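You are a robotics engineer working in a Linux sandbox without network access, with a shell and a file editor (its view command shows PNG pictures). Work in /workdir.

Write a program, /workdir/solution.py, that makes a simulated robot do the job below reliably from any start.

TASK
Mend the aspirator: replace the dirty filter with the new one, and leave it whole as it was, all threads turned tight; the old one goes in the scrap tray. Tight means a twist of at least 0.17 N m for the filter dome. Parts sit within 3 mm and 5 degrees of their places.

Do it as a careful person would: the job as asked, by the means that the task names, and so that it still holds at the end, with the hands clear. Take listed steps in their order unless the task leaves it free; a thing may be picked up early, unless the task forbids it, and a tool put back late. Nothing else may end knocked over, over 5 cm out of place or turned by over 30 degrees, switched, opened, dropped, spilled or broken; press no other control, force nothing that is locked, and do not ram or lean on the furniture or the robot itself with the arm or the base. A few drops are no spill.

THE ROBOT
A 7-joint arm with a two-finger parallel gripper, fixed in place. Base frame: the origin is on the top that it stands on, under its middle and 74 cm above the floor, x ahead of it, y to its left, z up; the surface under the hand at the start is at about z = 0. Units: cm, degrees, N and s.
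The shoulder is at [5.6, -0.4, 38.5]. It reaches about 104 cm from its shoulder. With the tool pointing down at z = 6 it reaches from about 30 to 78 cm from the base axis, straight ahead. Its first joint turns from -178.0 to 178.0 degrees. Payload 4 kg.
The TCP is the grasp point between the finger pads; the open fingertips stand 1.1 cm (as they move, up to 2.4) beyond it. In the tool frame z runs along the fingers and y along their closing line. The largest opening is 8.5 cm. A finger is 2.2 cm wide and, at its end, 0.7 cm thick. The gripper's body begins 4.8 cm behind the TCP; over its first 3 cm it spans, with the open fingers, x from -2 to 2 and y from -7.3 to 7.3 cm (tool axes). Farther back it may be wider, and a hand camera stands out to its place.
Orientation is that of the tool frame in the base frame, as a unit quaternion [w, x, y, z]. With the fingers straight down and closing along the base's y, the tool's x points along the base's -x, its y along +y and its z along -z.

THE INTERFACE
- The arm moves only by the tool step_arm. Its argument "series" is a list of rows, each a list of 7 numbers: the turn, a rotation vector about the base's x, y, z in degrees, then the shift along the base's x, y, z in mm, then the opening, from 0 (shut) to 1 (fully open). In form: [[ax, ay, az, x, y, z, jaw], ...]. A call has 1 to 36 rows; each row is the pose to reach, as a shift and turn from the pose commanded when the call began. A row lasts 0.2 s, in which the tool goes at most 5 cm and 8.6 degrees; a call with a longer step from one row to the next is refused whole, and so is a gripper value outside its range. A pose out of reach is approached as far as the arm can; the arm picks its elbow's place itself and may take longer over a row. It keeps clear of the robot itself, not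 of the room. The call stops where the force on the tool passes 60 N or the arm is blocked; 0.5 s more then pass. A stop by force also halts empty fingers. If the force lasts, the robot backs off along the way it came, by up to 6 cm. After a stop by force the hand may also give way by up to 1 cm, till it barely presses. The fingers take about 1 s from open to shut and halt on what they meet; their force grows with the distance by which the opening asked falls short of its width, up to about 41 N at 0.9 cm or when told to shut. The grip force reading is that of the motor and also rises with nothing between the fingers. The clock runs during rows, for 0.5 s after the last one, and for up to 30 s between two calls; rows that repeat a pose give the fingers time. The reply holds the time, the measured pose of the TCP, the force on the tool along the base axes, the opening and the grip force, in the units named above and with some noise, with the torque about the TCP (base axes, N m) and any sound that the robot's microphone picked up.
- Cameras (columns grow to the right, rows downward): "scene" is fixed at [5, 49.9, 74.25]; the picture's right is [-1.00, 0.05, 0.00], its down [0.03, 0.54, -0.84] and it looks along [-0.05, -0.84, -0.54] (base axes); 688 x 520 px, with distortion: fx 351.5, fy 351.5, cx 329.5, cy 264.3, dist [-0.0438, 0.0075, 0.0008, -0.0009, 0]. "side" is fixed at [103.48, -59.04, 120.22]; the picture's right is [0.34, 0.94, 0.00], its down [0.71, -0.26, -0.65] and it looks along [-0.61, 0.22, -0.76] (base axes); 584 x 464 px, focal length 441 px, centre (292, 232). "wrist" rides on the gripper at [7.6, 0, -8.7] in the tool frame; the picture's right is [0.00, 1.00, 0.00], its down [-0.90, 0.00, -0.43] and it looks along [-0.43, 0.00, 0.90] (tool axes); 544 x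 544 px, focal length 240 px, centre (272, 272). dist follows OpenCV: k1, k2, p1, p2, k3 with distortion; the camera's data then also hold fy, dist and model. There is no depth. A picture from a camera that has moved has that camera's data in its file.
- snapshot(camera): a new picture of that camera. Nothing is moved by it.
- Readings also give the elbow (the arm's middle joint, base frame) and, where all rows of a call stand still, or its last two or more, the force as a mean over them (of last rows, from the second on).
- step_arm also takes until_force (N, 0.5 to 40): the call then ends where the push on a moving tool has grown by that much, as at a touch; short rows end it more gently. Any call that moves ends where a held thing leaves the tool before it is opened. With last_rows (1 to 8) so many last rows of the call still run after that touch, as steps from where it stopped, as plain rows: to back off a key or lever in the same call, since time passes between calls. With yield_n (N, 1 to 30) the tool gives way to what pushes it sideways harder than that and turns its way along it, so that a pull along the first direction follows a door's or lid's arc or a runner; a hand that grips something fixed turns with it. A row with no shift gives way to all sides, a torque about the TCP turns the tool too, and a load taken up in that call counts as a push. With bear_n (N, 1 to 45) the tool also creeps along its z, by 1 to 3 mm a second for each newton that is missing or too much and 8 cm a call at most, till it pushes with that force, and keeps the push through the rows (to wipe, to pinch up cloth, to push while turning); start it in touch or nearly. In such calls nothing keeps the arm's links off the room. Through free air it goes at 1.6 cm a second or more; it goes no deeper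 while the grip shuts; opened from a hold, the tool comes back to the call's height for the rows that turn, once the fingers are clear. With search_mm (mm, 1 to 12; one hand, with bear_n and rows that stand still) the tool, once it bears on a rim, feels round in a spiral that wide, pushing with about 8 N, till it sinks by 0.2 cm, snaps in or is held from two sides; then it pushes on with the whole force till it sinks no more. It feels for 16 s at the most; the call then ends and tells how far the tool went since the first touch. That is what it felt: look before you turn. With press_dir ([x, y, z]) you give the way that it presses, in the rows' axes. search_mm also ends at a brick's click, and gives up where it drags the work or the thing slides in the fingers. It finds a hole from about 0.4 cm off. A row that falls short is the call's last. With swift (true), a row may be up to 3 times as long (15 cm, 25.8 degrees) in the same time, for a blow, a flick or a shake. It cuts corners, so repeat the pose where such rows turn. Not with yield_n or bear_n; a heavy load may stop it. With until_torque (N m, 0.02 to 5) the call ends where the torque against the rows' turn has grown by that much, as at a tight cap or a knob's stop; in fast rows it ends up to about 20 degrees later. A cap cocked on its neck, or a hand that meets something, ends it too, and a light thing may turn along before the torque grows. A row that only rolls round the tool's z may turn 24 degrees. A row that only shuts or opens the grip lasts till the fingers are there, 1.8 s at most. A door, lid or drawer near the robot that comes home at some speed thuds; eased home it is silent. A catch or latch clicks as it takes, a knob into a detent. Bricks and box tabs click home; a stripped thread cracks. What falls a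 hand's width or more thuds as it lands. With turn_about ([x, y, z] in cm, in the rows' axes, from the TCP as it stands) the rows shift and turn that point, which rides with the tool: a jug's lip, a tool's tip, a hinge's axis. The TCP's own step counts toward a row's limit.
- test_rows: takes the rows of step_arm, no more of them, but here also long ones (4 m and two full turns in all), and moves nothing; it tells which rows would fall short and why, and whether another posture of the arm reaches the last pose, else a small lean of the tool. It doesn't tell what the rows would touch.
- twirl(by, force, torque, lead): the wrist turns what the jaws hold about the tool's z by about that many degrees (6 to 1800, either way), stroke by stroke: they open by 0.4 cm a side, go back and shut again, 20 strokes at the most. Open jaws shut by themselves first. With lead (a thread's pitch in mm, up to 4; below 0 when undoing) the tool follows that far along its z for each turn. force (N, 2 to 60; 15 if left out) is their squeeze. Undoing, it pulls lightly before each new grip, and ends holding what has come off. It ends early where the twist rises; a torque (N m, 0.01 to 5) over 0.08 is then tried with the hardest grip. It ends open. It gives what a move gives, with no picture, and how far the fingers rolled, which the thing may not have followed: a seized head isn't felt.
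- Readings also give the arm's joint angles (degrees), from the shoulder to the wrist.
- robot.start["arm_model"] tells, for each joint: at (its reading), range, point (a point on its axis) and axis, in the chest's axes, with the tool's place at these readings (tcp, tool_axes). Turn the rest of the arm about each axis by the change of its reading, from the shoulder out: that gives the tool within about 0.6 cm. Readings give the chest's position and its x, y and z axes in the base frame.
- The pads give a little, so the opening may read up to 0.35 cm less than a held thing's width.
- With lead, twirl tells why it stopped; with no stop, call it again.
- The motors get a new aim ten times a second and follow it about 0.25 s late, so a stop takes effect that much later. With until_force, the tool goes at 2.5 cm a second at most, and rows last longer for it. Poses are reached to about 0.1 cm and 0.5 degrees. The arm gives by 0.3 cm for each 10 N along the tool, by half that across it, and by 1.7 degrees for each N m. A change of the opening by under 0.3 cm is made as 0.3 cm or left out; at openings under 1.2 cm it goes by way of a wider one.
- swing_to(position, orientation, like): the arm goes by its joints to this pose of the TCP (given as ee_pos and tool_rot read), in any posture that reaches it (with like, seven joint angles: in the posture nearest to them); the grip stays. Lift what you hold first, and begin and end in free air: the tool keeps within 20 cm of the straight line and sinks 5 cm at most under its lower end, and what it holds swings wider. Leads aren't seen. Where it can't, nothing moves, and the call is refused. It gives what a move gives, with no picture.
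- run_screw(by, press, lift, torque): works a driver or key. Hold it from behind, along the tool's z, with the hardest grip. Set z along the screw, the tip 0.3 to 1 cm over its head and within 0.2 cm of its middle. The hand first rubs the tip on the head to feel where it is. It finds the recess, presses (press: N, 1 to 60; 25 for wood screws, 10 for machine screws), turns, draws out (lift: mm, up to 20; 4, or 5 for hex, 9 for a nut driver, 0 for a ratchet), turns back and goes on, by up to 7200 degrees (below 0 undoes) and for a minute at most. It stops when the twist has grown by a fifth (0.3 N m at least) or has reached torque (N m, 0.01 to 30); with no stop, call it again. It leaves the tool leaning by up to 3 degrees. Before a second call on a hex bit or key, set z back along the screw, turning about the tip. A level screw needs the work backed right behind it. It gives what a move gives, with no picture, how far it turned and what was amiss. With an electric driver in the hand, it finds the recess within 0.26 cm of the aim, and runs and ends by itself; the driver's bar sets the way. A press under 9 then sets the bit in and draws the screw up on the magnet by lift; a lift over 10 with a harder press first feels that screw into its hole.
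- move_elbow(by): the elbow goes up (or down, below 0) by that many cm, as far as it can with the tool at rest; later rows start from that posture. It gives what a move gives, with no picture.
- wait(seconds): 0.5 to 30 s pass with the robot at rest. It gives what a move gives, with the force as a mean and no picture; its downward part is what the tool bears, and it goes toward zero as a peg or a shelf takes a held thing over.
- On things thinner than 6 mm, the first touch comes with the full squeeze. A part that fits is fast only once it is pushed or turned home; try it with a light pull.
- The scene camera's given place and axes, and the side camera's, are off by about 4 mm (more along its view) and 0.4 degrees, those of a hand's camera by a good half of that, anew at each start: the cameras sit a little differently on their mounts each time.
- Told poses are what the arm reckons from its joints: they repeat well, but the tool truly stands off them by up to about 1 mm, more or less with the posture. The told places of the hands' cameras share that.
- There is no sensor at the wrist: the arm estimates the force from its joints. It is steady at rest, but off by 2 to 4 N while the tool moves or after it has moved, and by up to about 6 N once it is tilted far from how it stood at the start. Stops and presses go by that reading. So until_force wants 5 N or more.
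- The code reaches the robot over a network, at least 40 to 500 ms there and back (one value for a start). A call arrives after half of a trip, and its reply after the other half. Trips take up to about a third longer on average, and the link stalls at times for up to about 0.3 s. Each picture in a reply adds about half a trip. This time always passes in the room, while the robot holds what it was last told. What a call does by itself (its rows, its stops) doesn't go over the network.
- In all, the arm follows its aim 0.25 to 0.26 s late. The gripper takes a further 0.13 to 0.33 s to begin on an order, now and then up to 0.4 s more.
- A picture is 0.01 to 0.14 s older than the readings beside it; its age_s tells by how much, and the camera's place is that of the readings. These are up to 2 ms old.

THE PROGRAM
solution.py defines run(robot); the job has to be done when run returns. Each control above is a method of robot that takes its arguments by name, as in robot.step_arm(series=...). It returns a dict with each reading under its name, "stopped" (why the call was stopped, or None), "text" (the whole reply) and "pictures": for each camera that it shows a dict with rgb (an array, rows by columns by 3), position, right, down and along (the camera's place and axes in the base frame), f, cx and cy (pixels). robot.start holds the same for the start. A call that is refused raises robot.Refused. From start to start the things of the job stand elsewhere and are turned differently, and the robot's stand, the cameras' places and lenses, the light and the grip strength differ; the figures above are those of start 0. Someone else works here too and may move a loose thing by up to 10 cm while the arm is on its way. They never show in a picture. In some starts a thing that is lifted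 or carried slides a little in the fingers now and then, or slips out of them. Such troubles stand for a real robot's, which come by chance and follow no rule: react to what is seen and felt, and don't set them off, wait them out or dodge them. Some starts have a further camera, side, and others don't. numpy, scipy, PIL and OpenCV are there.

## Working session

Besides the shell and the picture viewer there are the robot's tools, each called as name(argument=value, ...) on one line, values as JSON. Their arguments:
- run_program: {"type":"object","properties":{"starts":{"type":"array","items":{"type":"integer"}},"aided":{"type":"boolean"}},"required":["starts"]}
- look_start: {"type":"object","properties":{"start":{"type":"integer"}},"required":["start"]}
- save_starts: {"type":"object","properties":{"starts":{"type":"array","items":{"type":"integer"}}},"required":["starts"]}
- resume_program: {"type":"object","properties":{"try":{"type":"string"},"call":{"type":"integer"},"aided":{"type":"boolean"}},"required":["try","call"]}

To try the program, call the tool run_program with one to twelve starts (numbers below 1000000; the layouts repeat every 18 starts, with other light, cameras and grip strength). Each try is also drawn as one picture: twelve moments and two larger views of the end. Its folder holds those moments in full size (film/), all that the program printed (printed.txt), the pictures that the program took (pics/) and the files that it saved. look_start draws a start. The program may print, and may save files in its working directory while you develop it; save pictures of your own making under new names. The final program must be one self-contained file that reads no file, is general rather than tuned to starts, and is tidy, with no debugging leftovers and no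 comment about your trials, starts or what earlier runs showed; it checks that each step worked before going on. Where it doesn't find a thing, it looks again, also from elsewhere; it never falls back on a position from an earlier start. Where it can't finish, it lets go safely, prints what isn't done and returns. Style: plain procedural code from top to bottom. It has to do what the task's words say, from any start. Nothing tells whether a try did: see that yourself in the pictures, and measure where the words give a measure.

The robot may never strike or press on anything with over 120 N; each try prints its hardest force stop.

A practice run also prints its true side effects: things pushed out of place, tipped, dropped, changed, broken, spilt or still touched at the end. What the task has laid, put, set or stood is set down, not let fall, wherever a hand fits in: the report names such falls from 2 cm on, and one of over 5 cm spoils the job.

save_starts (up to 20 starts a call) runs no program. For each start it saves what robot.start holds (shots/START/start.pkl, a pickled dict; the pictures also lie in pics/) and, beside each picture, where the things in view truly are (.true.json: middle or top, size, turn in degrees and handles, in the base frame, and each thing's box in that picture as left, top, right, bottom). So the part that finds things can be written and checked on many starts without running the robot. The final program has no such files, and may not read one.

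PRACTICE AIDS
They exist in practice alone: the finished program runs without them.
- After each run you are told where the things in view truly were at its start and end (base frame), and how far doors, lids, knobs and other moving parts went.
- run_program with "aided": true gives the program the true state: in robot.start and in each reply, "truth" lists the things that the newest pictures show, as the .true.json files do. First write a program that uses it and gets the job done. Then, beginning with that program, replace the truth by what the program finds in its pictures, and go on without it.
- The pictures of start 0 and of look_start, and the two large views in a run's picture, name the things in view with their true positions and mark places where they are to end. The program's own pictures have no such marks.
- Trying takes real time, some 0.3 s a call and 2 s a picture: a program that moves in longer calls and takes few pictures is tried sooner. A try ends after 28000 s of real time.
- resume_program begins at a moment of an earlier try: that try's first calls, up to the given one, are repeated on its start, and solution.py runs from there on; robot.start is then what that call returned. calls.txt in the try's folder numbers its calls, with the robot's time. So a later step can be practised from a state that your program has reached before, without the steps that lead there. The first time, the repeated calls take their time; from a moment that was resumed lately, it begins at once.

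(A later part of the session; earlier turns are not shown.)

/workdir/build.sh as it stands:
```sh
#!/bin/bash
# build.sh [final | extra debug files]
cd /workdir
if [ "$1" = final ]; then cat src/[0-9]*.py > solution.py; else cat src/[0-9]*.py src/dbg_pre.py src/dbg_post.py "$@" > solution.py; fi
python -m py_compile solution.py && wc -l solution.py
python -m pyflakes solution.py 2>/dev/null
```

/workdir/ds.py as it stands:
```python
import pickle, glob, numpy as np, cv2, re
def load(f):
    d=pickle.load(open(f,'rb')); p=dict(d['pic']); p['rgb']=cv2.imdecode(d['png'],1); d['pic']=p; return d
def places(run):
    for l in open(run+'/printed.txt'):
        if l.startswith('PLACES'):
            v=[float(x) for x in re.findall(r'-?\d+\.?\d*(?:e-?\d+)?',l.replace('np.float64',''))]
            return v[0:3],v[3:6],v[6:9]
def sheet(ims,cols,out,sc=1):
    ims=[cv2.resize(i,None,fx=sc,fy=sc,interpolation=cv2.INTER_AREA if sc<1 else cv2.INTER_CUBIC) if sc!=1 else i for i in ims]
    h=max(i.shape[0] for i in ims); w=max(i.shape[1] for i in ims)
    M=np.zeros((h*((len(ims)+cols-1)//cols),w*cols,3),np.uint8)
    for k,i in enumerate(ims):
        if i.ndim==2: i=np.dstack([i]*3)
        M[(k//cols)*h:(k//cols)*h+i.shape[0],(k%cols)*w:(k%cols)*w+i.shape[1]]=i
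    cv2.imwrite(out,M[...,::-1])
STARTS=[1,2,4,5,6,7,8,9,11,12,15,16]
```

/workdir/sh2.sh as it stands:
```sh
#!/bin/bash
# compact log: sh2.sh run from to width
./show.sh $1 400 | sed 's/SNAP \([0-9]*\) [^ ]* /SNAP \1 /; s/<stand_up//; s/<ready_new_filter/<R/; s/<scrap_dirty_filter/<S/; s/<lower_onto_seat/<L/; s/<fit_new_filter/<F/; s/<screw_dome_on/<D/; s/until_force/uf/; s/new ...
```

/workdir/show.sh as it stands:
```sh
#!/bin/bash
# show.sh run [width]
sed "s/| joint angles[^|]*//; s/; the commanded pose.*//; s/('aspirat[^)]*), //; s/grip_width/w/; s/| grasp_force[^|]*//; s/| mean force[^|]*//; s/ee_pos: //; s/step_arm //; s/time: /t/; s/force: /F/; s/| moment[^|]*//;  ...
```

```bash
cd /workdir && cat src/30_find.py src/40_handle.py
```

```text
# ---------------------------------------------------------------- looking round

def overview(point):
    """A picture from high above a point, or from as near to that as the arm gets."""
    azimuth, radius = bearing(point), np.linalg.norm(point[:2] - SHOULDER[:2])
    tcp = polar(np.clip(radius, 38, 61), azimuth, 40)
    if np.linalg.norm(tcp - state["tcp"]) > 6 or state.get("overview", {}).get("tcp") is not state["tcp"]:
        travel(tcp, tool_axes(azimuth, 12))
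        state["overview"] = look()
    return state["overview"]


def round_housing():
    """Overviews from above the housing and then from points all round it."""
    for offset in ((0, 0), (0, -16), (20, 0), (-20, 0), (0, 0), (28, -18), (-28, -18), (0, 10), (0, -32)):
        yield overview(to_world(state["housing"], [*offset, 0]))


def look_at(target, way):
    """A close picture of a point from one side, or None where the camera cannot get there."""
    spin_now = wrap(tool_angles(state["axes"])[0] - bearing(state["tcp"]))
    turns = sorted(itertools.product(range(-150, 151, 15), (0, 12, -12, 24, 36)),
                   key=lambda turn: abs(turn[0] - spin_now) + abs(turn[1]))
    for distance, (spin, lean) in itertools.product((19, 24, 30), turns):
        axes = tool_axes(bearing(target) + spin, lean)
        tcp = target + distance * way - axes @ CAMERA
        x, y, z = -way @ axes
        if (-0.36 < x / z < 0.1 and abs(y / z) < 0.65 and tcp[2] > target[2] + 7 and wrist_at_ease(tcp, axes)
                and clearance(tcp, axes, FULL_OPENING) > 2.5):
            travel(tcp, axes)
            return look()
    return None


def move_housing(place):
    """Note the housing's place; what sits on its seat goes with it."""
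    old_seat = seat() if "housing" in state else None
    state["housing"] = place
    for name, (centre, axis) in state["parts"].items():
        if np.linalg.norm((centre - old_seat)[:2]) < 0.6:
            state["parts"][name] = centre + seat() - old_seat, axis


def find_housing():
    """Sweep the table from above until the housing shows; returns a picture from right over it."""
    start = state["housing"] if "housing" in state else polar(52, np.clip(bearing(state["tcp"]), -45, 45), 0)
    sweep = sorted((polar(52, azimuth, 0) for azimuth in range(-90, 91, 30)), key=lambda p: np.linalg.norm(p[:2] - start[:2]))
    for point in [start] + sweep:
        view = overview(point)
        place, score = spot_housing(view)
        if score > 0.3 and np.linalg.norm((place - point)[:2]) > 6:
            view = overview(place)
            place, score = spot_housing(view)
        if score > 0.8:
            place, share = fit_outline([view], HOUSING, place)
            if share > 0.35:
                turned = "housing" in state and abs(wrap(place[2] - state["housing"][2])) > 90
                move_housing(place + [0, 0, 180 * turned])
                return view
    raise Stuck("the aspirator is nowhere to be seen")


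def find_tray():
    for view in round_housing():
        place, score = spot_tray(view)
        if score > 0.75:
            place, share = fit_outline([view], TRAY, place)
            if share > 0.4:
                state["tray"] = place
                return
    raise Stuck("the scrap tray is nowhere to be seen")


def find_leaflet():
    """The leaflet stands behind the aspirator, in the arm's way."""
    best = 0.5
    for view in itertools.islice(round_housing(), 4):
        place, score = spot_leaflet(view)
        if score > best:
            state["leaflet"], best = place, score
        if best > 0.7:
            return


def check_housing(view):
    """Measure the housing's place anew in a close picture; tells whether it has stayed where it was."""
    place, share = fit_outline([view], HOUSING, state["housing"])
    if share > 0.2:
        move_housing(place)
        return True
    find_housing()
    return False


def check_tray(view):
    """Measure the tray's place anew in a close picture; tells whether it has stayed where it was."""
    before = state["tray"]
    place, share = fit_outline([view], TRAY, before)
    if share > 0.25:
        state["tray"] = place
    else:
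        find_tray()
    return share > 0.25 and np.linalg.norm((place - before)[:2]) < 1.0


def inspect(name, spot):
    """Look closely round a spot; the part's centre and axis, or None if it is not there."""
    view = look_at(spot, UP)
    near = [other for other in likely_spots(view, name) if np.linalg.norm(other - spot) < 11] if view else []
    fits = [fit for other in near[:2] if (fit := guess_part(view, name, other))]
    if not fits:
        return None
    centre, axis, _ = max(fits, key=lambda fit: fit[2])
    way = level(heading_of(axis) if abs(axis[2]) < 0.8 else bearing(centre) + 90)
    views = [view] + [other for side in (-0.6, 0.6) if (other := look_at(centre, unit(UP + side * way)))]
    centre, axis, fit = fit_part(views, name, centre, axis)
    if fit < GOOD_FIT or not -0.7 < centre[2] - rest_height(name, axis) < SEATED_Z:
        return None
    if name == "new filter" and bore_darkness(views, centre, axis) > bore_darkness(views, centre, -axis):
        axis = -axis
    if name == "dirty filter" and axis[2] < 0:
        axis = -axis
    return centre, axis


def find(name):
    """A part's centre and axis; if they are not known, it is sought all round."""
    if name in state["parts"]:
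        return state["parts"][name]
    set_opening(FULL_OPENING)
    for view in round_housing():
        for spot in likely_spots(view, name)[:3]:
            if pose := inspect(name, spot):
                state["parts"][name] = pose
                return pose
    raise Stuck(f"the {name} is nowhere to be seen")


# ---------------------------------------------------------------- taking and setting down

def spins():
    """Turns of the camera's side away from straight outward, the least first."""
    return sorted(range(-150, 151, 15), key=abs)


def lying_grasp(name, centre, axes, width):
    """The TCP that takes a lying part as deeply as the surface under it allows, or None."""
    radius = PARTS[name]["radius"]
    spheres = np.vstack([hand_spheres(width), hand_spheres(width + 1.8)])
    for bite in np.arange(0.4 + 0.3 * radius, 0.25, -0.1):
        tcp = centre - (fingertip(width) - bite) * axes[:, 2]
        if (tcp[2] + spheres[:, :3] @ axes[2] - spheres[:, 3]).min() > centre[2] - radius + 0.2:
            return tcp
    return None


def grasps(name, centre, axis):
    """Free ways (tcp, axes, width) to take a part: first those from which it can be stood up, last the skew ones."""
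    part, standing = PARTS[name], abs(axis[2]) > 0.8
    if standing:
        leans = (0, 15, 30) if axis[2] > 0 else (-22, 0, 15, 30)
        ways = [(tool_axes(bearing(centre) + spin, lean), 2 * part["radius"], 0) for lean in leans for spin in spins()]
    else:
        turns = [(0, np.degrees(np.arcsin(axis[2])) - 22)] * (name != "dirty filter")
        turns += [(turn, lean) for pair in ((0, 180), (90, -90)) for lean in (0, 15, 30, -15) for turn in pair]
        ways = ((tool_axes(heading_of(axis) + turn + skew, lean, roll), 2 * part["half" if turn % 180 else "radius"], slide)
                for skews, rolls, slides in (((0,), (0, -8, 8), (0,)), ((0, -18, 18), (0, -10, 10, -20, 20), (0, -1, 1)))
                for turn, lean in turns for skew, roll, slide in itertools.product(skews, rolls, slides)
                if not (slide and turn % 180))
    for axes, width, slide in ways:
        tcp = centre - part["hold"] * axes[:, 2] if standing else lying_grasp(name, centre + slide * axis, axes, width)
        if tcp is not None and all(
                wrist_at_ease(tcp + step, axes) and clearance(tcp + step, axes, width + 1.8, (name, "table")) > 0.2
                for step in (0, -3 * axes[:, 2], -6 * axes[:, 2], 3 * UP)):
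            yield tcp, axes, width


def upright_lean(axis):
    """The tool's lean at which an axis, given in the tool frame, points up."""
    return np.degrees(np.arctan2(axis[0], -axis[2])) if abs(axis[1]) < 0.5 else 180.0


def hover(name):
    """Bring the open hand over a part and measure its place from there; returns the grasp."""
    centre, axis = find(name)
    grasp = next(grasps(name, centre, axis), None)
    if grasp is None:
        raise Stuck(f"the hand cannot get at the {name}")
    tcp, axes, width = grasp
    state["opening"] = min(width + 1.8, FULL_OPENING)
    travel(tcp - 6 * axes[:, 2], axes)
    view = look()
    seen, _, fit = fit_part([view], name, centre, axis, np.eye(3)[:2], [])
    if fit < GOOD_FIT or np.linalg.norm(seen - centre) > 1.0:
        raise Lost(name)
    if name == "new filter" and axis[2] > 0.8 and bore_darkness([view], seen, axis) > BORE_DARKNESS:
        raise Lost(name)
    state["parts"][name] = seen, axis
    return tcp + seen - centre, axes, width


def reach_for(name, tcp, axes):
    """Put the open fingers round a part without pressing on anything."""
    start = here()
    if shift(tcp, axes, step=0.5, until_force=12)["stopped"]:
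        shift(*start)
        raise Lost(name)
    settle(tcp, axes)


def hold(name, centre, axis):
    state.update({"held": name, "in hand": (state["axes"].T @ (centre - state["tcp"]), state["axes"].T @ axis)})


def grip(name, width):
    """Shut the fingers on a part; they have to stop at its width."""
    if abs(set_opening(width - 1.2)["grip_width"] - width) > 0.45:
        set_opening(width + 1.8)
        shift(state["tcp"] - 6 * state["axes"][:, 2])
        raise Lost(name)


def lift(distance, limit=30):
    """Draw the held part slowly up; if it pulls the aspirator along, set it back and let go."""
    name, start = state["held"], state["tcp"]
    reply = shift(start + distance * UP, step=0.25, until_force=limit)
    if reply["stopped"] or reply["force"][2] < -12:
        shift(start, step=0.25)
        let_go()
        rise(6)
        raise Lost(name)


def take(name):
    """Grip a part and lift it a little."""
    tcp, axes, width = hover(name)
    reach_for(name, tcp, axes)
    grip(name, width)
    centre, axis = state["parts"][name]
    closing = state["axes"][:, 1]
    axis = unit(axis - (axis @ closing) * closing) if abs(axis @ closing) < 0.7 else closing * np.sign(axis @ closing)
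    hold(name, centre - ((centre - state["tcp"]) @ closing) * closing, axis)
    lift(3)


def check_hold(view):
    """Allow for a slide of the held part down the fingers, if the picture shows one."""
    centre, axis = held_pose()
    seen, _, fit = fit_part([view], state["held"], centre, axis, UP[None], [])
    if fit > GOOD_FIT and abs(seen[2] - centre[2]) > 0.55:
        hold(state["held"], seen, axis)


def resting_poses(spot, leans, turns):
    """Free poses in which the held part rests on a spot."""
    name, (centre, axis) = state["held"], state["in hand"]
    opening = state["reply"]["grip_width"] + 1.9
    for lean, spin in itertools.product(leans, turns):
        axes = tool_axes(bearing(spot) + spin, lean)
        tcp = spot + rest_height(name, axes @ axis) * UP - axes @ centre
        if all(wrist_at_ease(tcp + z * UP, axes) and clearance(tcp + z * UP, axes, opening, ("table",)) > 0.6 for z in (0, 4, 8)):
            yield tcp, axes


def free_spots():
    """Bare spots of the table in front of the leaflet, those with the shortest ways first."""
    view = state["overview"]
    spots = np.array([polar(radius, bearing(seat()) + turn, 0) for radius in range(40, 69, 3) for turn in range(-72, 73, 3)])
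    disc = np.array([radius * level(angle) for radius in (0, 2.5, 5, 7) for angle in range(0, 360, 20)])
    free = sample(view["table"], project(view, spots[:, None] + disc)).mean(axis=1) > 0.93
    free &= obstacle_distance(spots + 2 * UP, ("table",)) > 7.5
    if "leaflet" in state:
        free &= to_local(state["leaflet"], spots)[:, 1] < -LEAFLET["half"][1] - 5
    return sorted(spots[free], key=lambda spot: np.linalg.norm(spot - seat()) + 1.2 * np.linalg.norm(spot - state["tcp"]))


def aside_pose():
    """Where to set the held part down: upright if the hand can lean so far, else lying so that it can next time."""
    name, (centre, axis) = state["held"], state["in hand"]
    leans = [wrap(upright_lean(axis) + turn) for turn in (0, -90, 90)] if abs(axis[1]) < 0.5 else [0]
    lean = min(leans, key=lambda lean: max(-38 - lean, lean - 72, 0))
    for spot in free_spots():
        for tcp, axes in resting_poses(spot, [np.clip(lean, -38, 72)], [0] if lean > 40 else spins()):
            rest = settled(name, tcp + axes @ centre, axes @ axis)
            following = next(grasps(name, *rest), None)
            if following and (rest[1][2] < 0 or -1 < upright_lean(following[1].T @ rest[1]) < 72):
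                return tcp, axes
    raise Stuck(f"there is no free place for the {name}")


def set_down(tcp):
    """Lower the held part until it rests, with the TCP at about this point, and let go."""
    name = state["held"]
    shift(tcp + 1.5 * UP, step=0.4, until_force=10)
    for force in (5, 8):
        if lower_to_touch(3.0, force) and state["tcp"][2] < tcp[2] + 0.4:
            break
    slid = np.clip(state["tcp"][2] - tcp[2], -1.5, 1.5)
    let_go()
    centre, axis = state["parts"][name]
    state["parts"][name] = centre - slid * UP, axis
    rise(7)


def put_aside():
    tcp, axes = aside_pose()
    travel(tcp + 4 * UP, axes)
    set_down(tcp)


def stand_up(name):
    """Have a part stand on its open end where the hand can take it from straight above."""
    for _ in range(6):
        if state["held"] is None:
            centre, axis = find(name)
            grasp = next(grasps(name, centre, axis), None)
            if grasp and axis[2] > 0.97 and grasp[1][2, 2] < -0.999 and centre[2] < PARTS[name]["half"] + 1.3:
                state["parts"][name] = centre, UP
                return
            take(name)
        put_aside()
    raise Stuck(f"the {name} does not stand up")
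```

```bash
cd /workdir && cat src/50_job.py; cat src/dbg*.py; cat vs.py
```

```text
# ---------------------------------------------------------------- the job
# Each step tells whether it has worked, and is tried again if not.

def survey():
    """Find the things that stand still, and measure the camera's mount against the housing."""
    shift(np.r_[state["tcp"][:2], max(state["tcp"][2], 40)])
    views = [find_housing()]
    state["parts"].update({"filter dome": (seat(), UP), "dirty filter": (seat(), UP)})
    find_leaflet()
    find_tray()
    for along, spin in ((-4, 0), (4.8, 115), (4.8, 0), (4.8, -115)):
        tcp = to_world(state["housing"], [along, 0, SEATED_Z + 8])
        travel(tcp, tool_axes(bearing(tcp) + spin))
        views.append(look())
    place, share = fit_outline(views, HOUSING, state["housing"], calibrate=True)
    if share < 0.35 or np.abs(state["mount"]).max() > 1.5:
        state["mount"] = np.zeros(6)
        return False
    move_housing(place)
    return True


def ready_new_filter():
    stand_up("new filter")
    hover("new filter")
    return True


def over_seat(height):
    """Bring the upright hand over the seat and look; returns the picture, or None if the aspirator has moved."""
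    travel(seat() + height * UP, tool_axes(bearing(seat())))
    view = look()
    return view if check_housing(view) else None


def unscrew_dome():
    """Turn the dome off its thread and lift it over the filter; tells whether it is then held."""
    name = "filter dome"
    width = 2 * PARTS[name]["radius"]
    overview(state["housing"])
    state["opening"] = width + 1.8
    if not over_seat(7):
        return False
    reach_for(name, seat() + PARTS[name]["hold"] * UP, state["axes"])
    grip(name, width)
    for _ in range(3):
        if "come off" in note(state["robot"].twirl(by=-900, force=25, lead=-THREAD_PITCH_MM))["text"]:
            hold(name, state["tcp"] - UP, UP)
            lift(6, limit=12)
            return True
    set_opening(FULL_OPENING)
    rise(6)
    return False


def park_dome():
    name = "filter dome"
    if state["held"] is None and on_seat(find(name)[0]) and not unscrew_dome():
        return False
    stand_up(name)
    return True


def in_tray(centre):
    return centre[2] < TRAY["top"] + 0.7 and box_distance(centre[None], state["tray"], TRAY["half"], np.inf)[0] < -1.2


def over_tray():
    """Bring the held part over the tray's middle; returns the TCP at which it will rest there."""
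    for _ in range(4):
        pose = next(resting_poses(np.r_[state["tray"][:2], TRAY["floor"]], (0, 8, 16, 24, 32, 40), spins()), None)
        if pose is None:
            raise Stuck("the hand cannot get into the scrap tray")
        travel(pose[0] + 9 * UP, pose[1])
        if check_tray(look()):
            return pose[0]
    raise Stuck("the scrap tray is not where it was seen")


def scrap_dirty_filter():
    name = "dirty filter"
    centre, _ = find(name)
    find_tray()
    if in_tray(centre):
        return True
    if on_seat(centre) and not over_seat(8):
        return False
    take(name)
    set_down(over_tray())
    view = look()
    centre, _, fit = fit_part([view], name, *state["parts"][name], np.eye(3)[:2])
    check_tray(view)
    if fit < GOOD_FIT or not in_tray(centre):
        raise Lost(name)
    return True


def lower_onto_seat(name, home, near_home):
    """Carry a standing part over the seat and feel it onto it; tells whether it went on, still held.

    It is on if it sinks to within home of its seated height, or to within near_home after a search.
    """
    stand_up(name)
    take(name)
    view = over_seat(8)
    if view is None:
        return False
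    check_hold(view)
    axes = tool_axes(bearing(seat()))
    above = seat() + 2.2 * UP - axes @ state["in hand"][0]
    shift(above + 4 * UP, axes)
    for search_mm in (4, 7):
        shift(above, axes, step=0.4, until_force=10)
        if not state["reply"]["stopped"]:
            settle(above, axes)
        lower_to_touch(3.0)
        if held_pose()[0][2] < SEATED_Z + home:
            return True
        bear(10, rows=5, search_mm=search_mm)
        if held_pose()[0][2] < SEATED_Z + near_home and on_seat(held_pose()[0]):
            return True
        bear(2)
        lift(2, limit=12)
    lift(5, limit=12)
    put_aside()
    return False


def fit_new_filter():
    name = "new filter"
    if not lower_onto_seat(name, home=0.6, near_home=0.7):
        return False
    clicked = any(bear(force) for force in (20, 32, 45)) or clicks(shift(state["tcp"] - 0.25 * UP, step=0.05))
    bear(2)
    if not clicked:
        clicked = bool(shift(state["tcp"] + 0.8 * UP, step=0.05, until_force=5)["stopped"])
        clicked |= bear(45)
        bear(2)
    let_go()
    rise(6)
    centre, _, fit = fit_part([look()], name, seat(), UP, np.eye(3)[:2], [])
    if not clicked or fit < GOOD_FIT or np.linalg.norm(centre - seat()) > 0.3:
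        raise Lost(name)
    state["parts"][name] = seat(), UP
    return True


def dome_is_tight():
    """Grip the dome and turn it gently; it is tight if it takes the twist within a few degrees."""
    axes = tool_axes(bearing(seat()))
    send(arc(here(), (state["tcp"], axes)))
    width = 2 * PARTS["filter dome"]["radius"]
    gripped = abs(set_opening(width - 1.2)["grip_width"] - width) < 0.45
    turn = [(state["tcp"], tool_axes(bearing(seat()) - angle)) for angle in np.arange(0.5, 15, 0.5)]
    stopped = send(turn, until_torque=TIGHT_NM)["stopped"]
    set_opening(width + 1.8)
    return gripped and "torque" in (stopped or "")


def dome_is_home():
    """Feel the dome's top with shut fingers; a cocked dome stands higher than a seated one."""
    top = seat() + (PARTS["filter dome"]["half"] + fingertip(0.0)) * UP
    shift(np.r_[state["tcp"][:2], top[2] + 2.5])
    set_opening(0.0)
    shift(top + 1.5 * UP)
    home = lower_to_touch(2.5) and state["tcp"][2] < top[2] + 0.35
    rise(3)
    return home


def screw_dome_on():
    name = "filter dome"
    if not park_dome() or not lower_onto_seat(name, home=1.1, near_home=2.0):
        return False
    state["held"], state["parts"][name] = None, (seat(), UP)
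    for _ in range(2):
        reply = note(state["robot"].twirl(by=1400, force=25, lead=THREAD_PITCH_MM, torque=TIGHT_NM))
        if "twist" in (reply["stopped"] or ""):
            break
    set_opening(2 * PARTS[name]["radius"] + 1.8)
    return dome_is_tight() & dome_is_home()


def go_clear():
    set_opening(FULL_OPENING)
    travel(np.r_[state["tcp"][:2], 32], tool_axes(bearing(state["tcp"])))
    return True


def persist(step):
    """Try a step until it has worked; a part that is lost on the way is sought anew."""
    for _ in range(8):
        try:
            if step():
                return
        except Lost as lost:
            state["parts"].pop(lost.args[0], None)
    raise Stuck("it did not work in several tries")


def give_up():
    """Set down what is held, on a free spot if there is one, and take the hand away."""
    for way in (put_aside, lambda: set_down(state["tcp"] * [1, 1, 0])):
        if state["held"]:
            with contextlib.suppress(Stuck, Lost, state["robot"].Refused):
                way()
    with contextlib.suppress(Stuck, Lost, state["robot"].Refused):
        set_opening(FULL_OPENING)
        rise(max(30 - state["tcp"][2], 0))


def run(robot):
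    state.clear()
    state.update(robot=robot, held=None, parts={}, opening=FULL_OPENING, mount=np.zeros(6))
    note(robot.start)
    steps = [(survey, "finding the aspirator and the scrap tray"),
             (ready_new_filter, "standing the new filter ready"),
             (park_dome, "taking the dome off"),
             (scrap_dirty_filter, "putting the dirty filter in the scrap tray"),
             (fit_new_filter, "pressing the new filter on"),
             (screw_dome_on, "screwing the dome tight"),
             (go_clear, "taking the hand clear")]
    for number, (step, _) in enumerate(steps):
        try:
            persist(step)
        except (Stuck, robot.Refused) as trouble:
            give_up()
            print(f"Stopped, as {trouble}. Not done: " + "; ".join(words for _, words in steps[number:]) + ".")
            return
    print("The new filter is in, the dome is tight and the dirty filter is in the scrap tray.")

import sys as _sys, os as _os
_send = send
_rng = np.random.default_rng(int.from_bytes(_os.urandom(4), 'little'))
_drops = {}
def send(poses, **options):
    name = state['held']
    if name and _sys._getframe(1).f_code.co_name == 'travel' and len(poses) > 3 and _drops.get(name, 0) < {'new filter': 2, 'dirty filter': 1, 'filter dome': 2}[name] and _rng.random() < (0.9 if name == 'dirty filter' else 0.55):
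        _drops[name] = _drops.get(name, 0) + 1
        k = int(_rng.integers(0, len(poses)))
        if k > 30: k = 30
        tcp, axes = here()
        rows = [[*Rotation.from_matrix(a @ axes.T).as_rotvec(degrees=True), *(10 * (p - tcp)), state['opening'] / 8.5 + (0.3 if i >= k - 2 else 0)] for i, (p, a) in enumerate(poses[:k + 3])]
        log('  # INJECTED DROP', name, k, len(poses))
        state['robot'].step_arm(series=np.round(rows, 4).tolist())
        return note(state['robot'].step_arm(series=[[0, 0, 0, 0, 0, 0, state['opening'] / 8.5]] * 3))
    return _send(poses, **options)

def _fmt(x):
    if isinstance(x, dict): return 'view' if 'rgb' in x else '{..}'
    if isinstance(x, np.ndarray): return str(np.round(x, 2).tolist()) if x.size <= 6 else 'arr'
    if isinstance(x, (tuple, list)): return '(' + ', '.join(_fmt(y) for y in x[:6]) + ')'
    if isinstance(x, (float, np.floating)): return '%.2f' % x
    return getattr(x, '__name__', str(x))
def _trace(name, args=True):
    f = globals()[name]
    def g(*a, **k):
        try:
            r = f(*a, **k)
        except Exception as e:
            log('  #', name, 'RAISED', type(e).__name__, e); raise
        log('  #', name, _fmt([x for x in a if isinstance(x, str)]), '->', _fmt(r), _fmt(state['mount']) if k.get('calibrate') else '')
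        return r
    g.__name__ = name
    globals()[name] = g
for _n in ('spot_housing fit_outline spot_tray check_tray spot_leaflet likely_spots guess_part inspect bore_darkness aside_pose '
           'survey ready_new_filter unscrew_dome park_dome scrap_dirty_filter lower_onto_seat fit_new_filter dome_is_tight dome_is_home screw_dome_on').split():
    _trace(_n)
_fit_part = fit_part
def fit_part(*a, **k):
    import sys
    r = _fit_part(*a, **k)
    if sys._getframe(1).f_code.co_name not in ('<genexpr>', '<listcomp>', 'guess_part', 'sight_in_hand'): log('  # fit_part', sys._getframe(1).f_code.co_name, a[1], _fmt(r))
    return r
_run = run
def run(robot):
    try:
        _run(Spy(robot))
    except Exception:
        import traceback; log(traceback.format_exc()); raise

_LOG = open('log.txt', 'w')
def log(*a):
    print(*a, file=_LOG, flush=True)
def brief(r):
    return ' | '.join(l for l in r['text'].split('\n') if not l.startswith(('chest', 'elbow', 'joints allow', 'tool_rot')))
class Spy:
    def __init__(self, robot):
        self.r = robot; self.start = robot.start; self.Refused = robot.Refused; self.n = 0; self.k = 0
    def __getattr__(self, name):
        f = getattr(self.r, name)
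        def g(**kw):
            import inspect as _insp
            who = '<'.join(s.function for s in _insp.stack(0)[1:8] if s.function not in ('send', 'note', 'g', 'run', '_run_code', '_run_module_as_main', 'run_path', '<module>', '<listcomp>', '_run', '<lambda>'))
            self.n += 1
            try:
                r = f(**kw)
            except Exception as e:
                log(self.n, name, who, 'REFUSED', e); raise
            opts = {k: v for k, v in kw.items() if k != 'series'}
            if name == 'snapshot':
                self.k += 1
                pic = r['pictures'][kw['camera']]
                import pickle
                with open('snap_%03d.pkl' % self.k, 'wb') as fh:
                    pickle.dump(dict(pic={k: v for k, v in pic.items() if k != 'rgb'}, png=cv2.imencode('.png', pic['rgb'])[1], who=who, truth=r.get('truth'), cam=kw['camera'], ee=r.get('ee_pos'), rot=r.get('tool_rot'), grip=state['reply']['grip_width'], held=state.get('held'), call=self.n, state={k: v for k, v in state.items() if k not in ('robot', 'reply', 'overview')}), fh)
                log(self.n, 'SNAP', self.k, who, [(t['name'][:7], t.get('centre'), t['yaw'], t.get('tilt')) for t in r.get('truth', []) if t['name'] in ('aspirator', 'new filter', 'dirty filter', 'filter dome')])
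                for t in r.get('truth') or []:
                    if t['name'] == state.get('held'):
                        log('  # TRUE in hand', np.round(state['axes'].T @ (np.array(t['centre']) - state['tcp']), 2), 'tilt', t.get('tilt'), 'believed', np.round(state['in hand'][0], 2), 'lean', round(tool_angles(state['axes'])[1]))
            else:
                log(self.n, name, who, len(kw.get('series', [])), opts or '', brief(r))
            return r
        return g
# offline harness: the program's functions on saved pictures
import numpy as np, glob
from ds import *
exec(''.join(open(f).read() for f in sorted(glob.glob('src/[0-9]*.py'))))
_a=np.radians(25.5); CAM=np.array([[0,1,0],[-np.cos(_a),0,-np.sin(_a)],[-np.sin(_a),0,np.cos(_a)]])
def mkview(f,opening=None):
    d=load(f)
    v={k:np.asarray(val) for k,val in d['pic'].items()}
    st=d.get('state')
    if st: R,tcp=st['axes'],st['tcp']
    else:
        R=Rotation.from_matrix(np.array([v['right'],v['down'],v['along']]).T@CAM).as_matrix(); tcp=v['position']-R@[7.64,-0.06,-8.56]
    if opening is None: opening=d['grip'] or (max(st['opening'],2*PARTS[st['held']]['radius'] if st['held'] else 0) if st else 8.5)
    v=read_colours(dict(v,tcp=tcp,axes=R,opening=opening))
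    v['truth']={}
    for t in d['truth'] or []:
        if 'centre' in t: v['truth'][t['name']]=t
    v['d']=d
    return v
def fresh():
    state.clear(); state.update(mount=np.zeros(6),held=None,parts={})
def poly(im,px,col=(255,0,0),closed=True,sc=1):
    cv2.polylines(im,[np.int32(((px+0.5)*sc-0.5)*16)],closed,col,1,cv2.LINE_AA,4)
def drawpart(v,name,c,a,r=60,sc=2,ev=None):
    base=v['rgb'] if ev is None else np.uint8(np.dstack([127+127*v[e] for e in ev]))
    im=cv2.resize(base,None,fx=sc,fy=sc,interpolation=cv2.INTER_CUBIC)
    ring=np.array([level(t)[:2] for t in range(0,360,10)])@across(a)
    for rr,z,_ in PARTS[name]['skin']:
        if rr>0: poly(im,project(v,c+z*a+rr*ring),sc=sc)
    u,w=(np.clip(project(v,c),-50,600)*sc).astype(int); im=cv2.copyMakeBorder(im,600,600,600,600,0); R=int(r*sc)
    return im[w+600-R:w+600+R,u+600-R:u+600+R]
def calib(s):
    fresh(); run=f'runs/011_start{s}'; H,T,L=places(run)
    vs_=[mkview(f'{run}/snap_00{k}.pkl') for k in (1,3,4,5,6)]
    state['housing'],q=fit_outline(vs_, HOUSING, np.array(H),True); state['leaflet']=np.array(L); state['tray']=np.array(T)
    return vs_
def restore(f):
    d=load(f); state.clear(); state.update(d['state']); return mkview(f)
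```

```bash
cd /workdir && ./build.sh && tail -n +1 vs.py | tail -12 && cat sh2.sh ev.py && grep -n "SNAP\|inspect\|guess_part\|likely\|INJECT" runs/020_start6/log.txt | cut -c1-260 | sed -n 20,90p
```

```text
1277 solution.py
```

```bash
cd /workdir; python -m pyflakes solution.py; tail -12 vs.py; cat sh2.sh ev.py;  grep -n "SNAP\|inspect\|guess_part\|likely\|INJECT" runs/020_start6/log.txt | cut -c1-260 | sed -n 25,80p
```

```text
    ring=np.array([level(t)[:2] for t in range(0,360,10)])@across(a)
    for rr,z,_ in PARTS[name]['skin']:
        if rr>0: poly(im,project(v,c+z*a+rr*ring),sc=sc)
    u,w=(np.clip(project(v,c),-50,600)*sc).astype(int); im=cv2.copyMakeBorder(im,600,600,600,600,0); R=int(r*sc)
    return im[w+600-R:w+600+R,u+600-R:u+600+R]
def calib(s):
    fresh(); run=f'runs/011_start{s}'; H,T,L=places(run)
    vs_=[mkview(f'{run}/snap_00{k}.pkl') for k in (1,3,4,5,6)]
    state['housing'],q=fit_outline(vs_, HOUSING, np.array(H),True); state['leaflet']=np.array(L); state['tray']=np.array(T)
    return vs_
def restore(f):
    d=load(f); state.clear(); state.update(d['state']); return mkview(f)
#!/bin/bash
# compact log: sh2.sh run from to width
./show.sh $1 400 | sed 's/SNAP \([0-9]*\) [^ ]* /SNAP \1 /; s/<stand_up//; s/<ready_new_filter/<R/; s/<scrap_dirty_filter/<S/; s/<lower_onto_seat/<L/; s/<fit_new_filter/<F/; s/<screw_dome_on/<D/; s/until_force/uf/; s/new fil/N/; s/dirty f/O/; s/.filter .,/D/; s/[(){}'"'"']//g; s/out of reach, approached as far as the arm can/OOR/' | awk -v a=${2:-0} -v b=${3:-9999} '/^[0-9]/{n=$1} n>=a&&n<=b' | cut -c1-${4:-170}
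import sys,re,glob
for run in sys.argv[1:]:
    out=[]
    for l in open(run+'/log.txt'):
        n=l.split()[0]
        pos=re.search(r'ee_pos: \[([^\]]*)\]',l); z=pos and pos.group(1).split(', ')[2]
        if 'RAISED' in l and not l.startswith('  # lower_onto') and not l.startswith('  # unscrew'): out.append(l[4:].strip().replace('RAISED','!'))
        elif 'INJECTED' in l: out.append('DROP')
        elif '# inspect' in l: out.append('insp'+('None' if 'None' in l else ''))
        elif '-> False' in l: out.append(l.split()[1]+'=F')
        elif 'Traceback' in l or 'REFUSED' in l: out.append(l.strip()[:150])
        elif 'search_mm' in l: out.append('#%s search(%s z%s)'%(n,re.search(r'first touch: \[[^\]]*\]',l).group(0)[13:] if 'first touch' in l else '',z))
        elif 'snap' in l and 'heard' in l: out.append('snap@'+(re.search(r"bear_n': (\d+)",l).group(1) if 'bear_n' in l else l.split()[2][:20]))
        elif 'heard' in l and 'pop' not in l: out.append('#%s %s in %s'%(n,re.search(r'heard: [^|]*',l).group(0)[7:].strip(),l.split()[2].split('<')[1]))
        elif 'twirl' in l: out.append('tw'+re.search(r'rolled: (-?\d+)',l).group(1))
        elif 'lower_to_touch<dome_is_home' in l: out.append('top'+z)
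        elif 'lower_to_touch<lower_onto' in l: out.append('t'+z)
        elif 'until_torque' in l: out.append('row'+(re.search(r'stopped in row (\d+)',l) or [0,'-'])[1])
        elif 'stops so far' in l and 'stopped' in l: out.append('#%s STOP'%n)
        elif 'TRUE in hand' in l:
            a,b=[[float(x) for x in m.split()] for m in re.findall(r'\[([^\]]*)\]',l)]
            d=[round(x-y,1) for x,y in zip(a,b)]
            if max(map(abs,d))>0.3: out.append('slide%s'%d)
    print(run[5:],' '.join(out))
70:47 step_arm travel<look_at<inspect<find 8  time: 103.2 | ee_pos: [4.66, -44.6, 17.81] | force: [-0.7, 0.4, -0.8] | moment: [-0.13, -0.06, 0.01] | grip_width: 8.53 | grasp_force: 0.0 | joint angles: [-90.0, 35.3, 2.8, 104.6, -2.5, 40.1, 2.2]
71:48 SNAP 14 look<look_at<inspect<find<stand_up<ready_new_filter [('aspirat', [6.4, -60.3, 4.2], -42.0, 0), ('new fil', [4.2, -50.7, 7.2], -180.0, 90), ('filter ', [10.4, -63.1, 9.1], -42.0, 0), ('dirty f', [10.4, -63.1, 9.1], -42.0, 0)]
72:  # likely_spots (new filter) -> ([4.5, -52.2, 7.4], [4.5, -45.2, 1.8]) 
73:  # guess_part (new filter) -> None 
74:  # guess_part (new filter) -> None 
75:  # inspect (new filter) -> None 
76:49 step_arm travel<look_at<inspect<find 3  time: 105.9 | ee_pos: [4.27, -37.59, 12.21] | force: [-0.1, -0.9, 0.8] | moment: [-0.01, -0.03, 0.07] | grip_width: 8.53 | grasp_force: 0.1 | joint angles: [-91.2, 36.9, 2.3, 120.0, -3.5, 23.2, 3.8]
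77:50 SNAP 15 look<look_at<inspect<find<stand_up<ready_new_filter [('aspirat', [6.4, -60.3, 4.2], -42.0, 0), ('new fil', [4.2, -50.7, 7.2], -180.0, 90), ('filter ', [10.4, -63.1, 9.1], -42.0, 0), ('dirty f', [10.4, -63.1, 9.1], -42.0, 0)]
78:  # likely_spots (new filter) -> ([5.2, -50.1, 1.8]) 
79:  # guess_part (new filter) -> ([4.22, -51.43, 4.33], [0.01, 0.99, 0.13], 0.84) 
80:51 step_arm travel<look_at<inspect<find 8  time: 109.2 | ee_pos: [4.47, -52.01, 13.83] | force: [-2.0, 1.0, -0.9] | moment: [-0.3, -0.31, -0.08] | grip_width: 8.53 | grasp_force: 0.0 | joint angles: [-89.8, 53.4, 3.7, 74.8, -2.9, 64.0, 1.6]
81:52 SNAP 16 look<look_at<inspect<find<stand_up<ready_new_filter [('aspirat', [6.4, -60.3, 4.2], -42.0, 0), ('new fil', [4.2, -50.7, 7.2], -180.0, 90), ('filter ', [10.4, -63.1, 9.1], -42.0, 0), ('dirty f', [10.4, -63.1, 9.1], -42.0, 0)]
82:53 step_arm travel<look_at<inspect<find 16  time: 113.6 | ee_pos: [11.86, -41.91, 11.99] | force: [0.0, 0.2, 0.2] | moment: [-0.06, 0.03, 0.1] | grip_width: 8.53 | grasp_force: 0.1 | joint angles: [-67.1, 41.6, 22.0, 111.9, -28.2, 31.5, -73.7]
83:54 SNAP 17 look<look_at<inspect<find<stand_up<ready_new_filter [('aspirat', [6.4, -60.3, 4.2], -42.0, 0), ('new fil', [4.2, -50.7, 7.2], -180.0, 90), ('filter ', [10.4, -63.1, 9.1], -42.0, 0), ('dirty f', [10.4, -63.1, 9.1], -42.0, 0)]
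84:  # fit_part inspect new filter ([4.29, -50.68, 7.24], [0.0, 1.0, 0.03], 0.81)
87:  # inspect (new filter) -> ([4.29, -50.68, 7.24], [-0.0, -1.0, -0.03]) 
89:56 SNAP 18 look<hover<take<stand_up<ready_new_filter<persist [('aspirat', [6.4, -60.3, 4.2], -42.0, 0), ('new fil', [4.2, -50.7, 7.2], -180.0, 90), ('filter ', [10.4, -63.1, 9.1], -42.0, 0), ('dirty f', [10.4, -63.1, 9.1], -42.0, 0)]
101:66 SNAP 19 look<hover<ready_new_filter<persist [('aspirat', [6.4, -60.3, 4.2], -42.0, 0), ('new fil', [-13.8, -54.6, 2.1], 82.0, 0), ('filter ', [10.4, -63.1, 9.1], -42.0, 0), ('dirty f', [10.4, -63.1, 9.1], -42.0, 0)]
106:68 SNAP 20 look<overview<unscrew_dome<park_dome<persist [('aspirat', [6.4, -60.3, 4.2], -42.0, 0), ('new fil', [-13.8, -54.6, 2.1], 82.0, 0), ('filter ', [10.4, -63.1, 9.1], -42.0, 0), ('dirty f', [10.4, -63.1, 9.1], -42.0, 0)]
108:70 SNAP 21 look<over_seat<unscrew_dome<park_dome<persist [('aspirat', [6.4, -60.3, 4.2], -42.0, 0), ('new fil', [-13.8, -54.6, 2.1], 82.0, 0), ('filter ', [10.4, -63.1, 9.1], -42.0, 0), ('dirty f', [10.4, -63.1, 9.1], -42.0, 0)]
123:81 SNAP 22 look<overview<round_housing<find_tray<scrap_dirty_filter<persist [('aspirat', [6.4, -60.3, 4.2], -42.0, 0), ('new fil', [-13.8, -54.6, 2.1], 82.0, 0), ('filter ', [-6.8, -65.8, 3.3], 124.0, 0), ('dirty f', [10.4, -63.1, 9.1], -42.0, 0)]
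127:83 SNAP 23 look<over_seat<scrap_dirty_filter<persist [('aspirat', [6.4, -60.3, 4.2], -42.0, 0), ('new fil', [-13.8, -54.6, 2.1], 82.0, 0), ('filter ', [-6.8, -65.8, 3.3], 124.0, 0), ('dirty f', [10.4, -63.1, 9.1], -42.0, 0)]
130:85 SNAP 24 look<hover<take<scrap_dirty_filter<persist [('aspirat', [6.4, -60.3, 4.2], -42.0, 0), ('new fil', [-13.8, -54.6, 2.1], 82.0, 0), ('filter ', [-6.8, -65.8, 3.3], 124.0, 0), ('dirty f', [10.4, -63.1, 9.1], -42.0, 0)]
135:  # INJECTED DROP dirty filter 8 9
141:93 SNAP 25 look<overview<round_housing<find<scrap_dirty_filter<persist [('aspirat', [6.6, -60.1, 4.2], -41.0, 0), ('new fil', [-13.8, -54.6, 2.1], 82.0, 0), ('filter ', [-6.8, -65.8, 3.3], 124.0, 0), ('dirty f', [31.4, -74.4, 1.8], 40.0, 90)]
142:  # likely_spots (dirty filter) -> ([-15.8, -52.9, 1.8], [31.1, -73.9, 1.8], [-3.2, -64.1, 1.8], [-7.4, -69.7, 1.8]) 
143:94 step_arm travel<look_at<inspect<find 12  time: 280.6 | ee_pos: [-12.89, -45.91, 12.17] | force: [-0.7, 0.4, 0.9] | moment: [-0.21, -0.15, 0.06] | grip_width: 8.53 | grasp_force: 0.1 | joint angles: [-106.5, 46.0, 9.7, 95.9, -11.2, 39.2, 9.7]
144:95 SNAP 26 look<look_at<inspect<find<scrap_dirty_filter [('aspirat', [6.6, -60.1, 4.2], -41.0, 0), ('new fil', [-13.8, -54.6, 2.1], 82.0, 0), ('filter ', [-6.8, -65.8, 3.3], 124.0, 0), ('dirty f', [31.4, -74.4, 1.8], 40.0, 90)]
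145:  # likely_spots (dirty filter) -> ([-9.5, -62.7, 1.8], [-2.5, -64.1, 1.8], [-15.8, -52.9, 1.8], [-5.3, -42.4, 1.8]) 
146:  # guess_part (dirty filter) -> None 
147:  # inspect (dirty filter) -> None 
148:96 step_arm travel<look_at<inspect<find 20  time: 286.6 | ee_pos: [28.73, -66.72, 12.22] | force: [-1.1, -0.2, -0.9] | moment: [-0.09, -0.02, 0.1] | grip_width: 8.53 | grasp_force: 0.0 | joint angles: [-69.9, 72.4, 5.5, 32.3, -5.2, 75.6, 1.7]
149:97 SNAP 27 look<look_at<inspect<find<scrap_dirty_filter [('aspirat', [6.6, -60.1, 4.2], -41.0, 0), ('new fil', [-13.8, -54.6, 2.1], 82.0, 0), ('filter ', [-6.8, -65.8, 3.3], 124.0, 0), ('dirty f', [31.4, -74.4, 1.8], 40.0, 90)]
150:  # likely_spots (dirty filter) -> ([31.8, -74.6, 1.8], [7.3, -67.6, 7.4], [-1.8, -65.5, 1.8], [-6.7, -59.9, 1.8]) 
151:  # guess_part (dirty filter) -> None 
152:  # inspect (dirty filter) -> None 
153:98 step_arm travel<look_at<inspect<find 15  time: 291.2 | ee_pos: [-2.2, -56.6, 12.26] | force: [-1.4, -0.7, 0.7] | moment: [-0.12, -0.19, 0.01] | grip_width: 8.53 | grasp_force: 0.0 | joint angles: [-94.4, 52.7, 7.6, 78.9, -8.3, 48.7, 6.3]
154:99 SNAP 28 look<look_at<inspect<find<scrap_dirty_filter [('aspirat', [6.6, -60.1, 4.2], -41.0, 0), ('new fil', [-13.8, -54.6, 2.1], 82.0, 0), ('filter ', [-6.8, -65.8, 3.3], 124.0, 0), ('dirty f', [31.4, -74.4, 1.8], 40.0, 90)]
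155:  # likely_spots (dirty filter) -> ([-15.8, -52.9, 1.8], [-3.2, -64.1, 1.8], [-2.5, -44.5, 1.8], [-10.2, -57.1, 1.8]) 
156:  # guess_part (dirty filter) -> None 
157:  # guess_part (dirty filter) -> None 
158:  # inspect (dirty filter) -> None 
160:101 SNAP 29 look<overview<round_housing<find<scrap_dirty_filter<persist [('aspirat', [6.6, -60.1, 4.2], -41.0, 0), ('new fil', [-13.8, -54.6, 2.1], 82.0, 0), ('filter ', [-6.8, -65.8, 3.3], 124.0, 0), ('dirty f', [31.4, -74.4, 1.8], 40.0, 90)]
161:  # likely_spots (dirty filter) -> ([31.1, -73.9, 1.8], [-15.8, -52.9, 1.8], [-3.2, -64.1, 1.8], [-10.2, -57.1, 1.8]) 
162:102 step_arm travel<look_at<inspect<find 14  time: 299.2 | ee_pos: [28.73, -66.66, 12.12] | force: [-1.8, 1.3, -0.5] | moment: [-0.26, -0.34, 0.12] | grip_width: 8.53 | grasp_force: 0.0 | joint angles: [-70.1, 72.5, 5.0, 32.3, -4.8, 75.6, 1.6]
163:103 SNAP 30 look<look_at<inspect<find<scrap_dirty_filter [('aspirat', [6.6, -60.1, 4.2], -41.0, 0), ('new fil', [-13.8, -54.6, 2.1], 82.0, 0), ('filter ', [-6.8, -65.8, 3.3], 124.0, 0), ('dirty f', [31.4, -74.4, 1.8], 40.0, 90)]
164:  # likely_spots (dirty filter) -> ([31.8, -74.6, 1.8], [7.3, -67.6, 7.4], [-1.8, -65.5, 1.8], [-6.0, -59.9, 1.8]) 
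165:  # guess_part (dirty filter) -> None 
166:  # inspect (dirty filter) -> None 
167:104 step_arm travel<look_at<inspect<find 20  time: 305.0 | ee_pos: [-12.98, -45.9, 12.21] | force: [-1.7, 0.0, 1.8] | moment: [-0.27, -0.17, 0.08] | grip_width: 8.53 | grasp_force: 0.0 | joint angles: [-107.1, 45.8, 9.2, 96.3, -11.2, 38.7, 10.0]
168:105 SNAP 31 look<look_at<inspect<find<scrap_dirty_filter [('aspirat', [6.6, -60.1, 4.2], -41.0, 0), ('new fil', [-13.8, -54.6, 2.1], 82.0, 0), ('filter ', [-6.8, -65.8, 3.3], 124.0, 0), ('dirty f', [31.4, -74.4, 1.8], 40.0, 90)]
169:  # likely_spots (dirty filter) -> ([-10.2, -64.1, 1.8], [-3.2, -64.1, 1.8], [-15.8, -52.9, 1.8], [-5.3, -42.4, 1.8]) 
170:  # guess_part (dirty filter) -> None 
171:  # inspect (dirty filter) -> None 
172:106 step_arm travel<look_at<inspect<find 9  time: 308.6 | ee_pos: [-2.06, -56.61, 12.24] | force: [-0.8, -0.3, 0.0] | moment: [-0.18, -0.02, 0.04] | grip_width: 8.53 | grasp_force: 0.1 | joint angles: [-94.5, 53.0, 7.0, 78.1, -7.4, 49.7, 5.3]
173:107 SNAP 32 look<look_at<inspect<find<scrap_dirty_filter [('aspirat', [6.6, -60.1, 4.2], -41.0, 0), ('new fil', [-13.8, -54.6, 2.1], 82.0, 0), ('filter ', [-6.8, -65.8, 3.3], 124.0, 0), ('dirty f', [31.4, -74.4, 1.8], 40.0, 90)]
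python3.13: No module named pyflakes
```

```bash
cd /workdir; cat > t21.py <<'EOF'
from vs import *
import pickle
out=[]
for f in sorted(glob.glob('runs/0[12]*/snap_*.pkl')):
    d=pickle.load(open(f,'rb'))
    if not d.get('state') or 'mount' not in d['state'] or d.get('cam')!='wrist': continue
    t=[t for t in d['truth'] or [] if t['name']=='dirty filter']
    if not t or 'centre' not in t[0]: continue
    t=t[0]
    if t['centre'][2]>8 and t.get('tilt',0)<5: continue
    if d['held']: continue
    dist=np.linalg.norm(np.array(d['pic']['position'])-t['centre'])
    out.append((f,t['centre'],t['yaw'],t.get('tilt'),round(dist)))
pickle.dump(out,open('dirty.pkl','wb'))
from collections import Counter
for k,v in Counter((o[0].split('/')[1],tuple(o[1]),o[3]) for o in out if o[3]>5).items(): print(k,v)
print(len(out))
EOF
python t21.py
```

```text
('020_start11', (72.0, 19.7, 1.4), 90) 6
('020_start11', (74.1, 29.4, 1.8), 90) 21
('020_start2', (36.9, 63.3, 1.4), 90) 7
('020_start2', (33.0, 73.4, 1.8), 90) 37
('020_start6', (31.4, -74.4, 1.8), 90) 36
308
```

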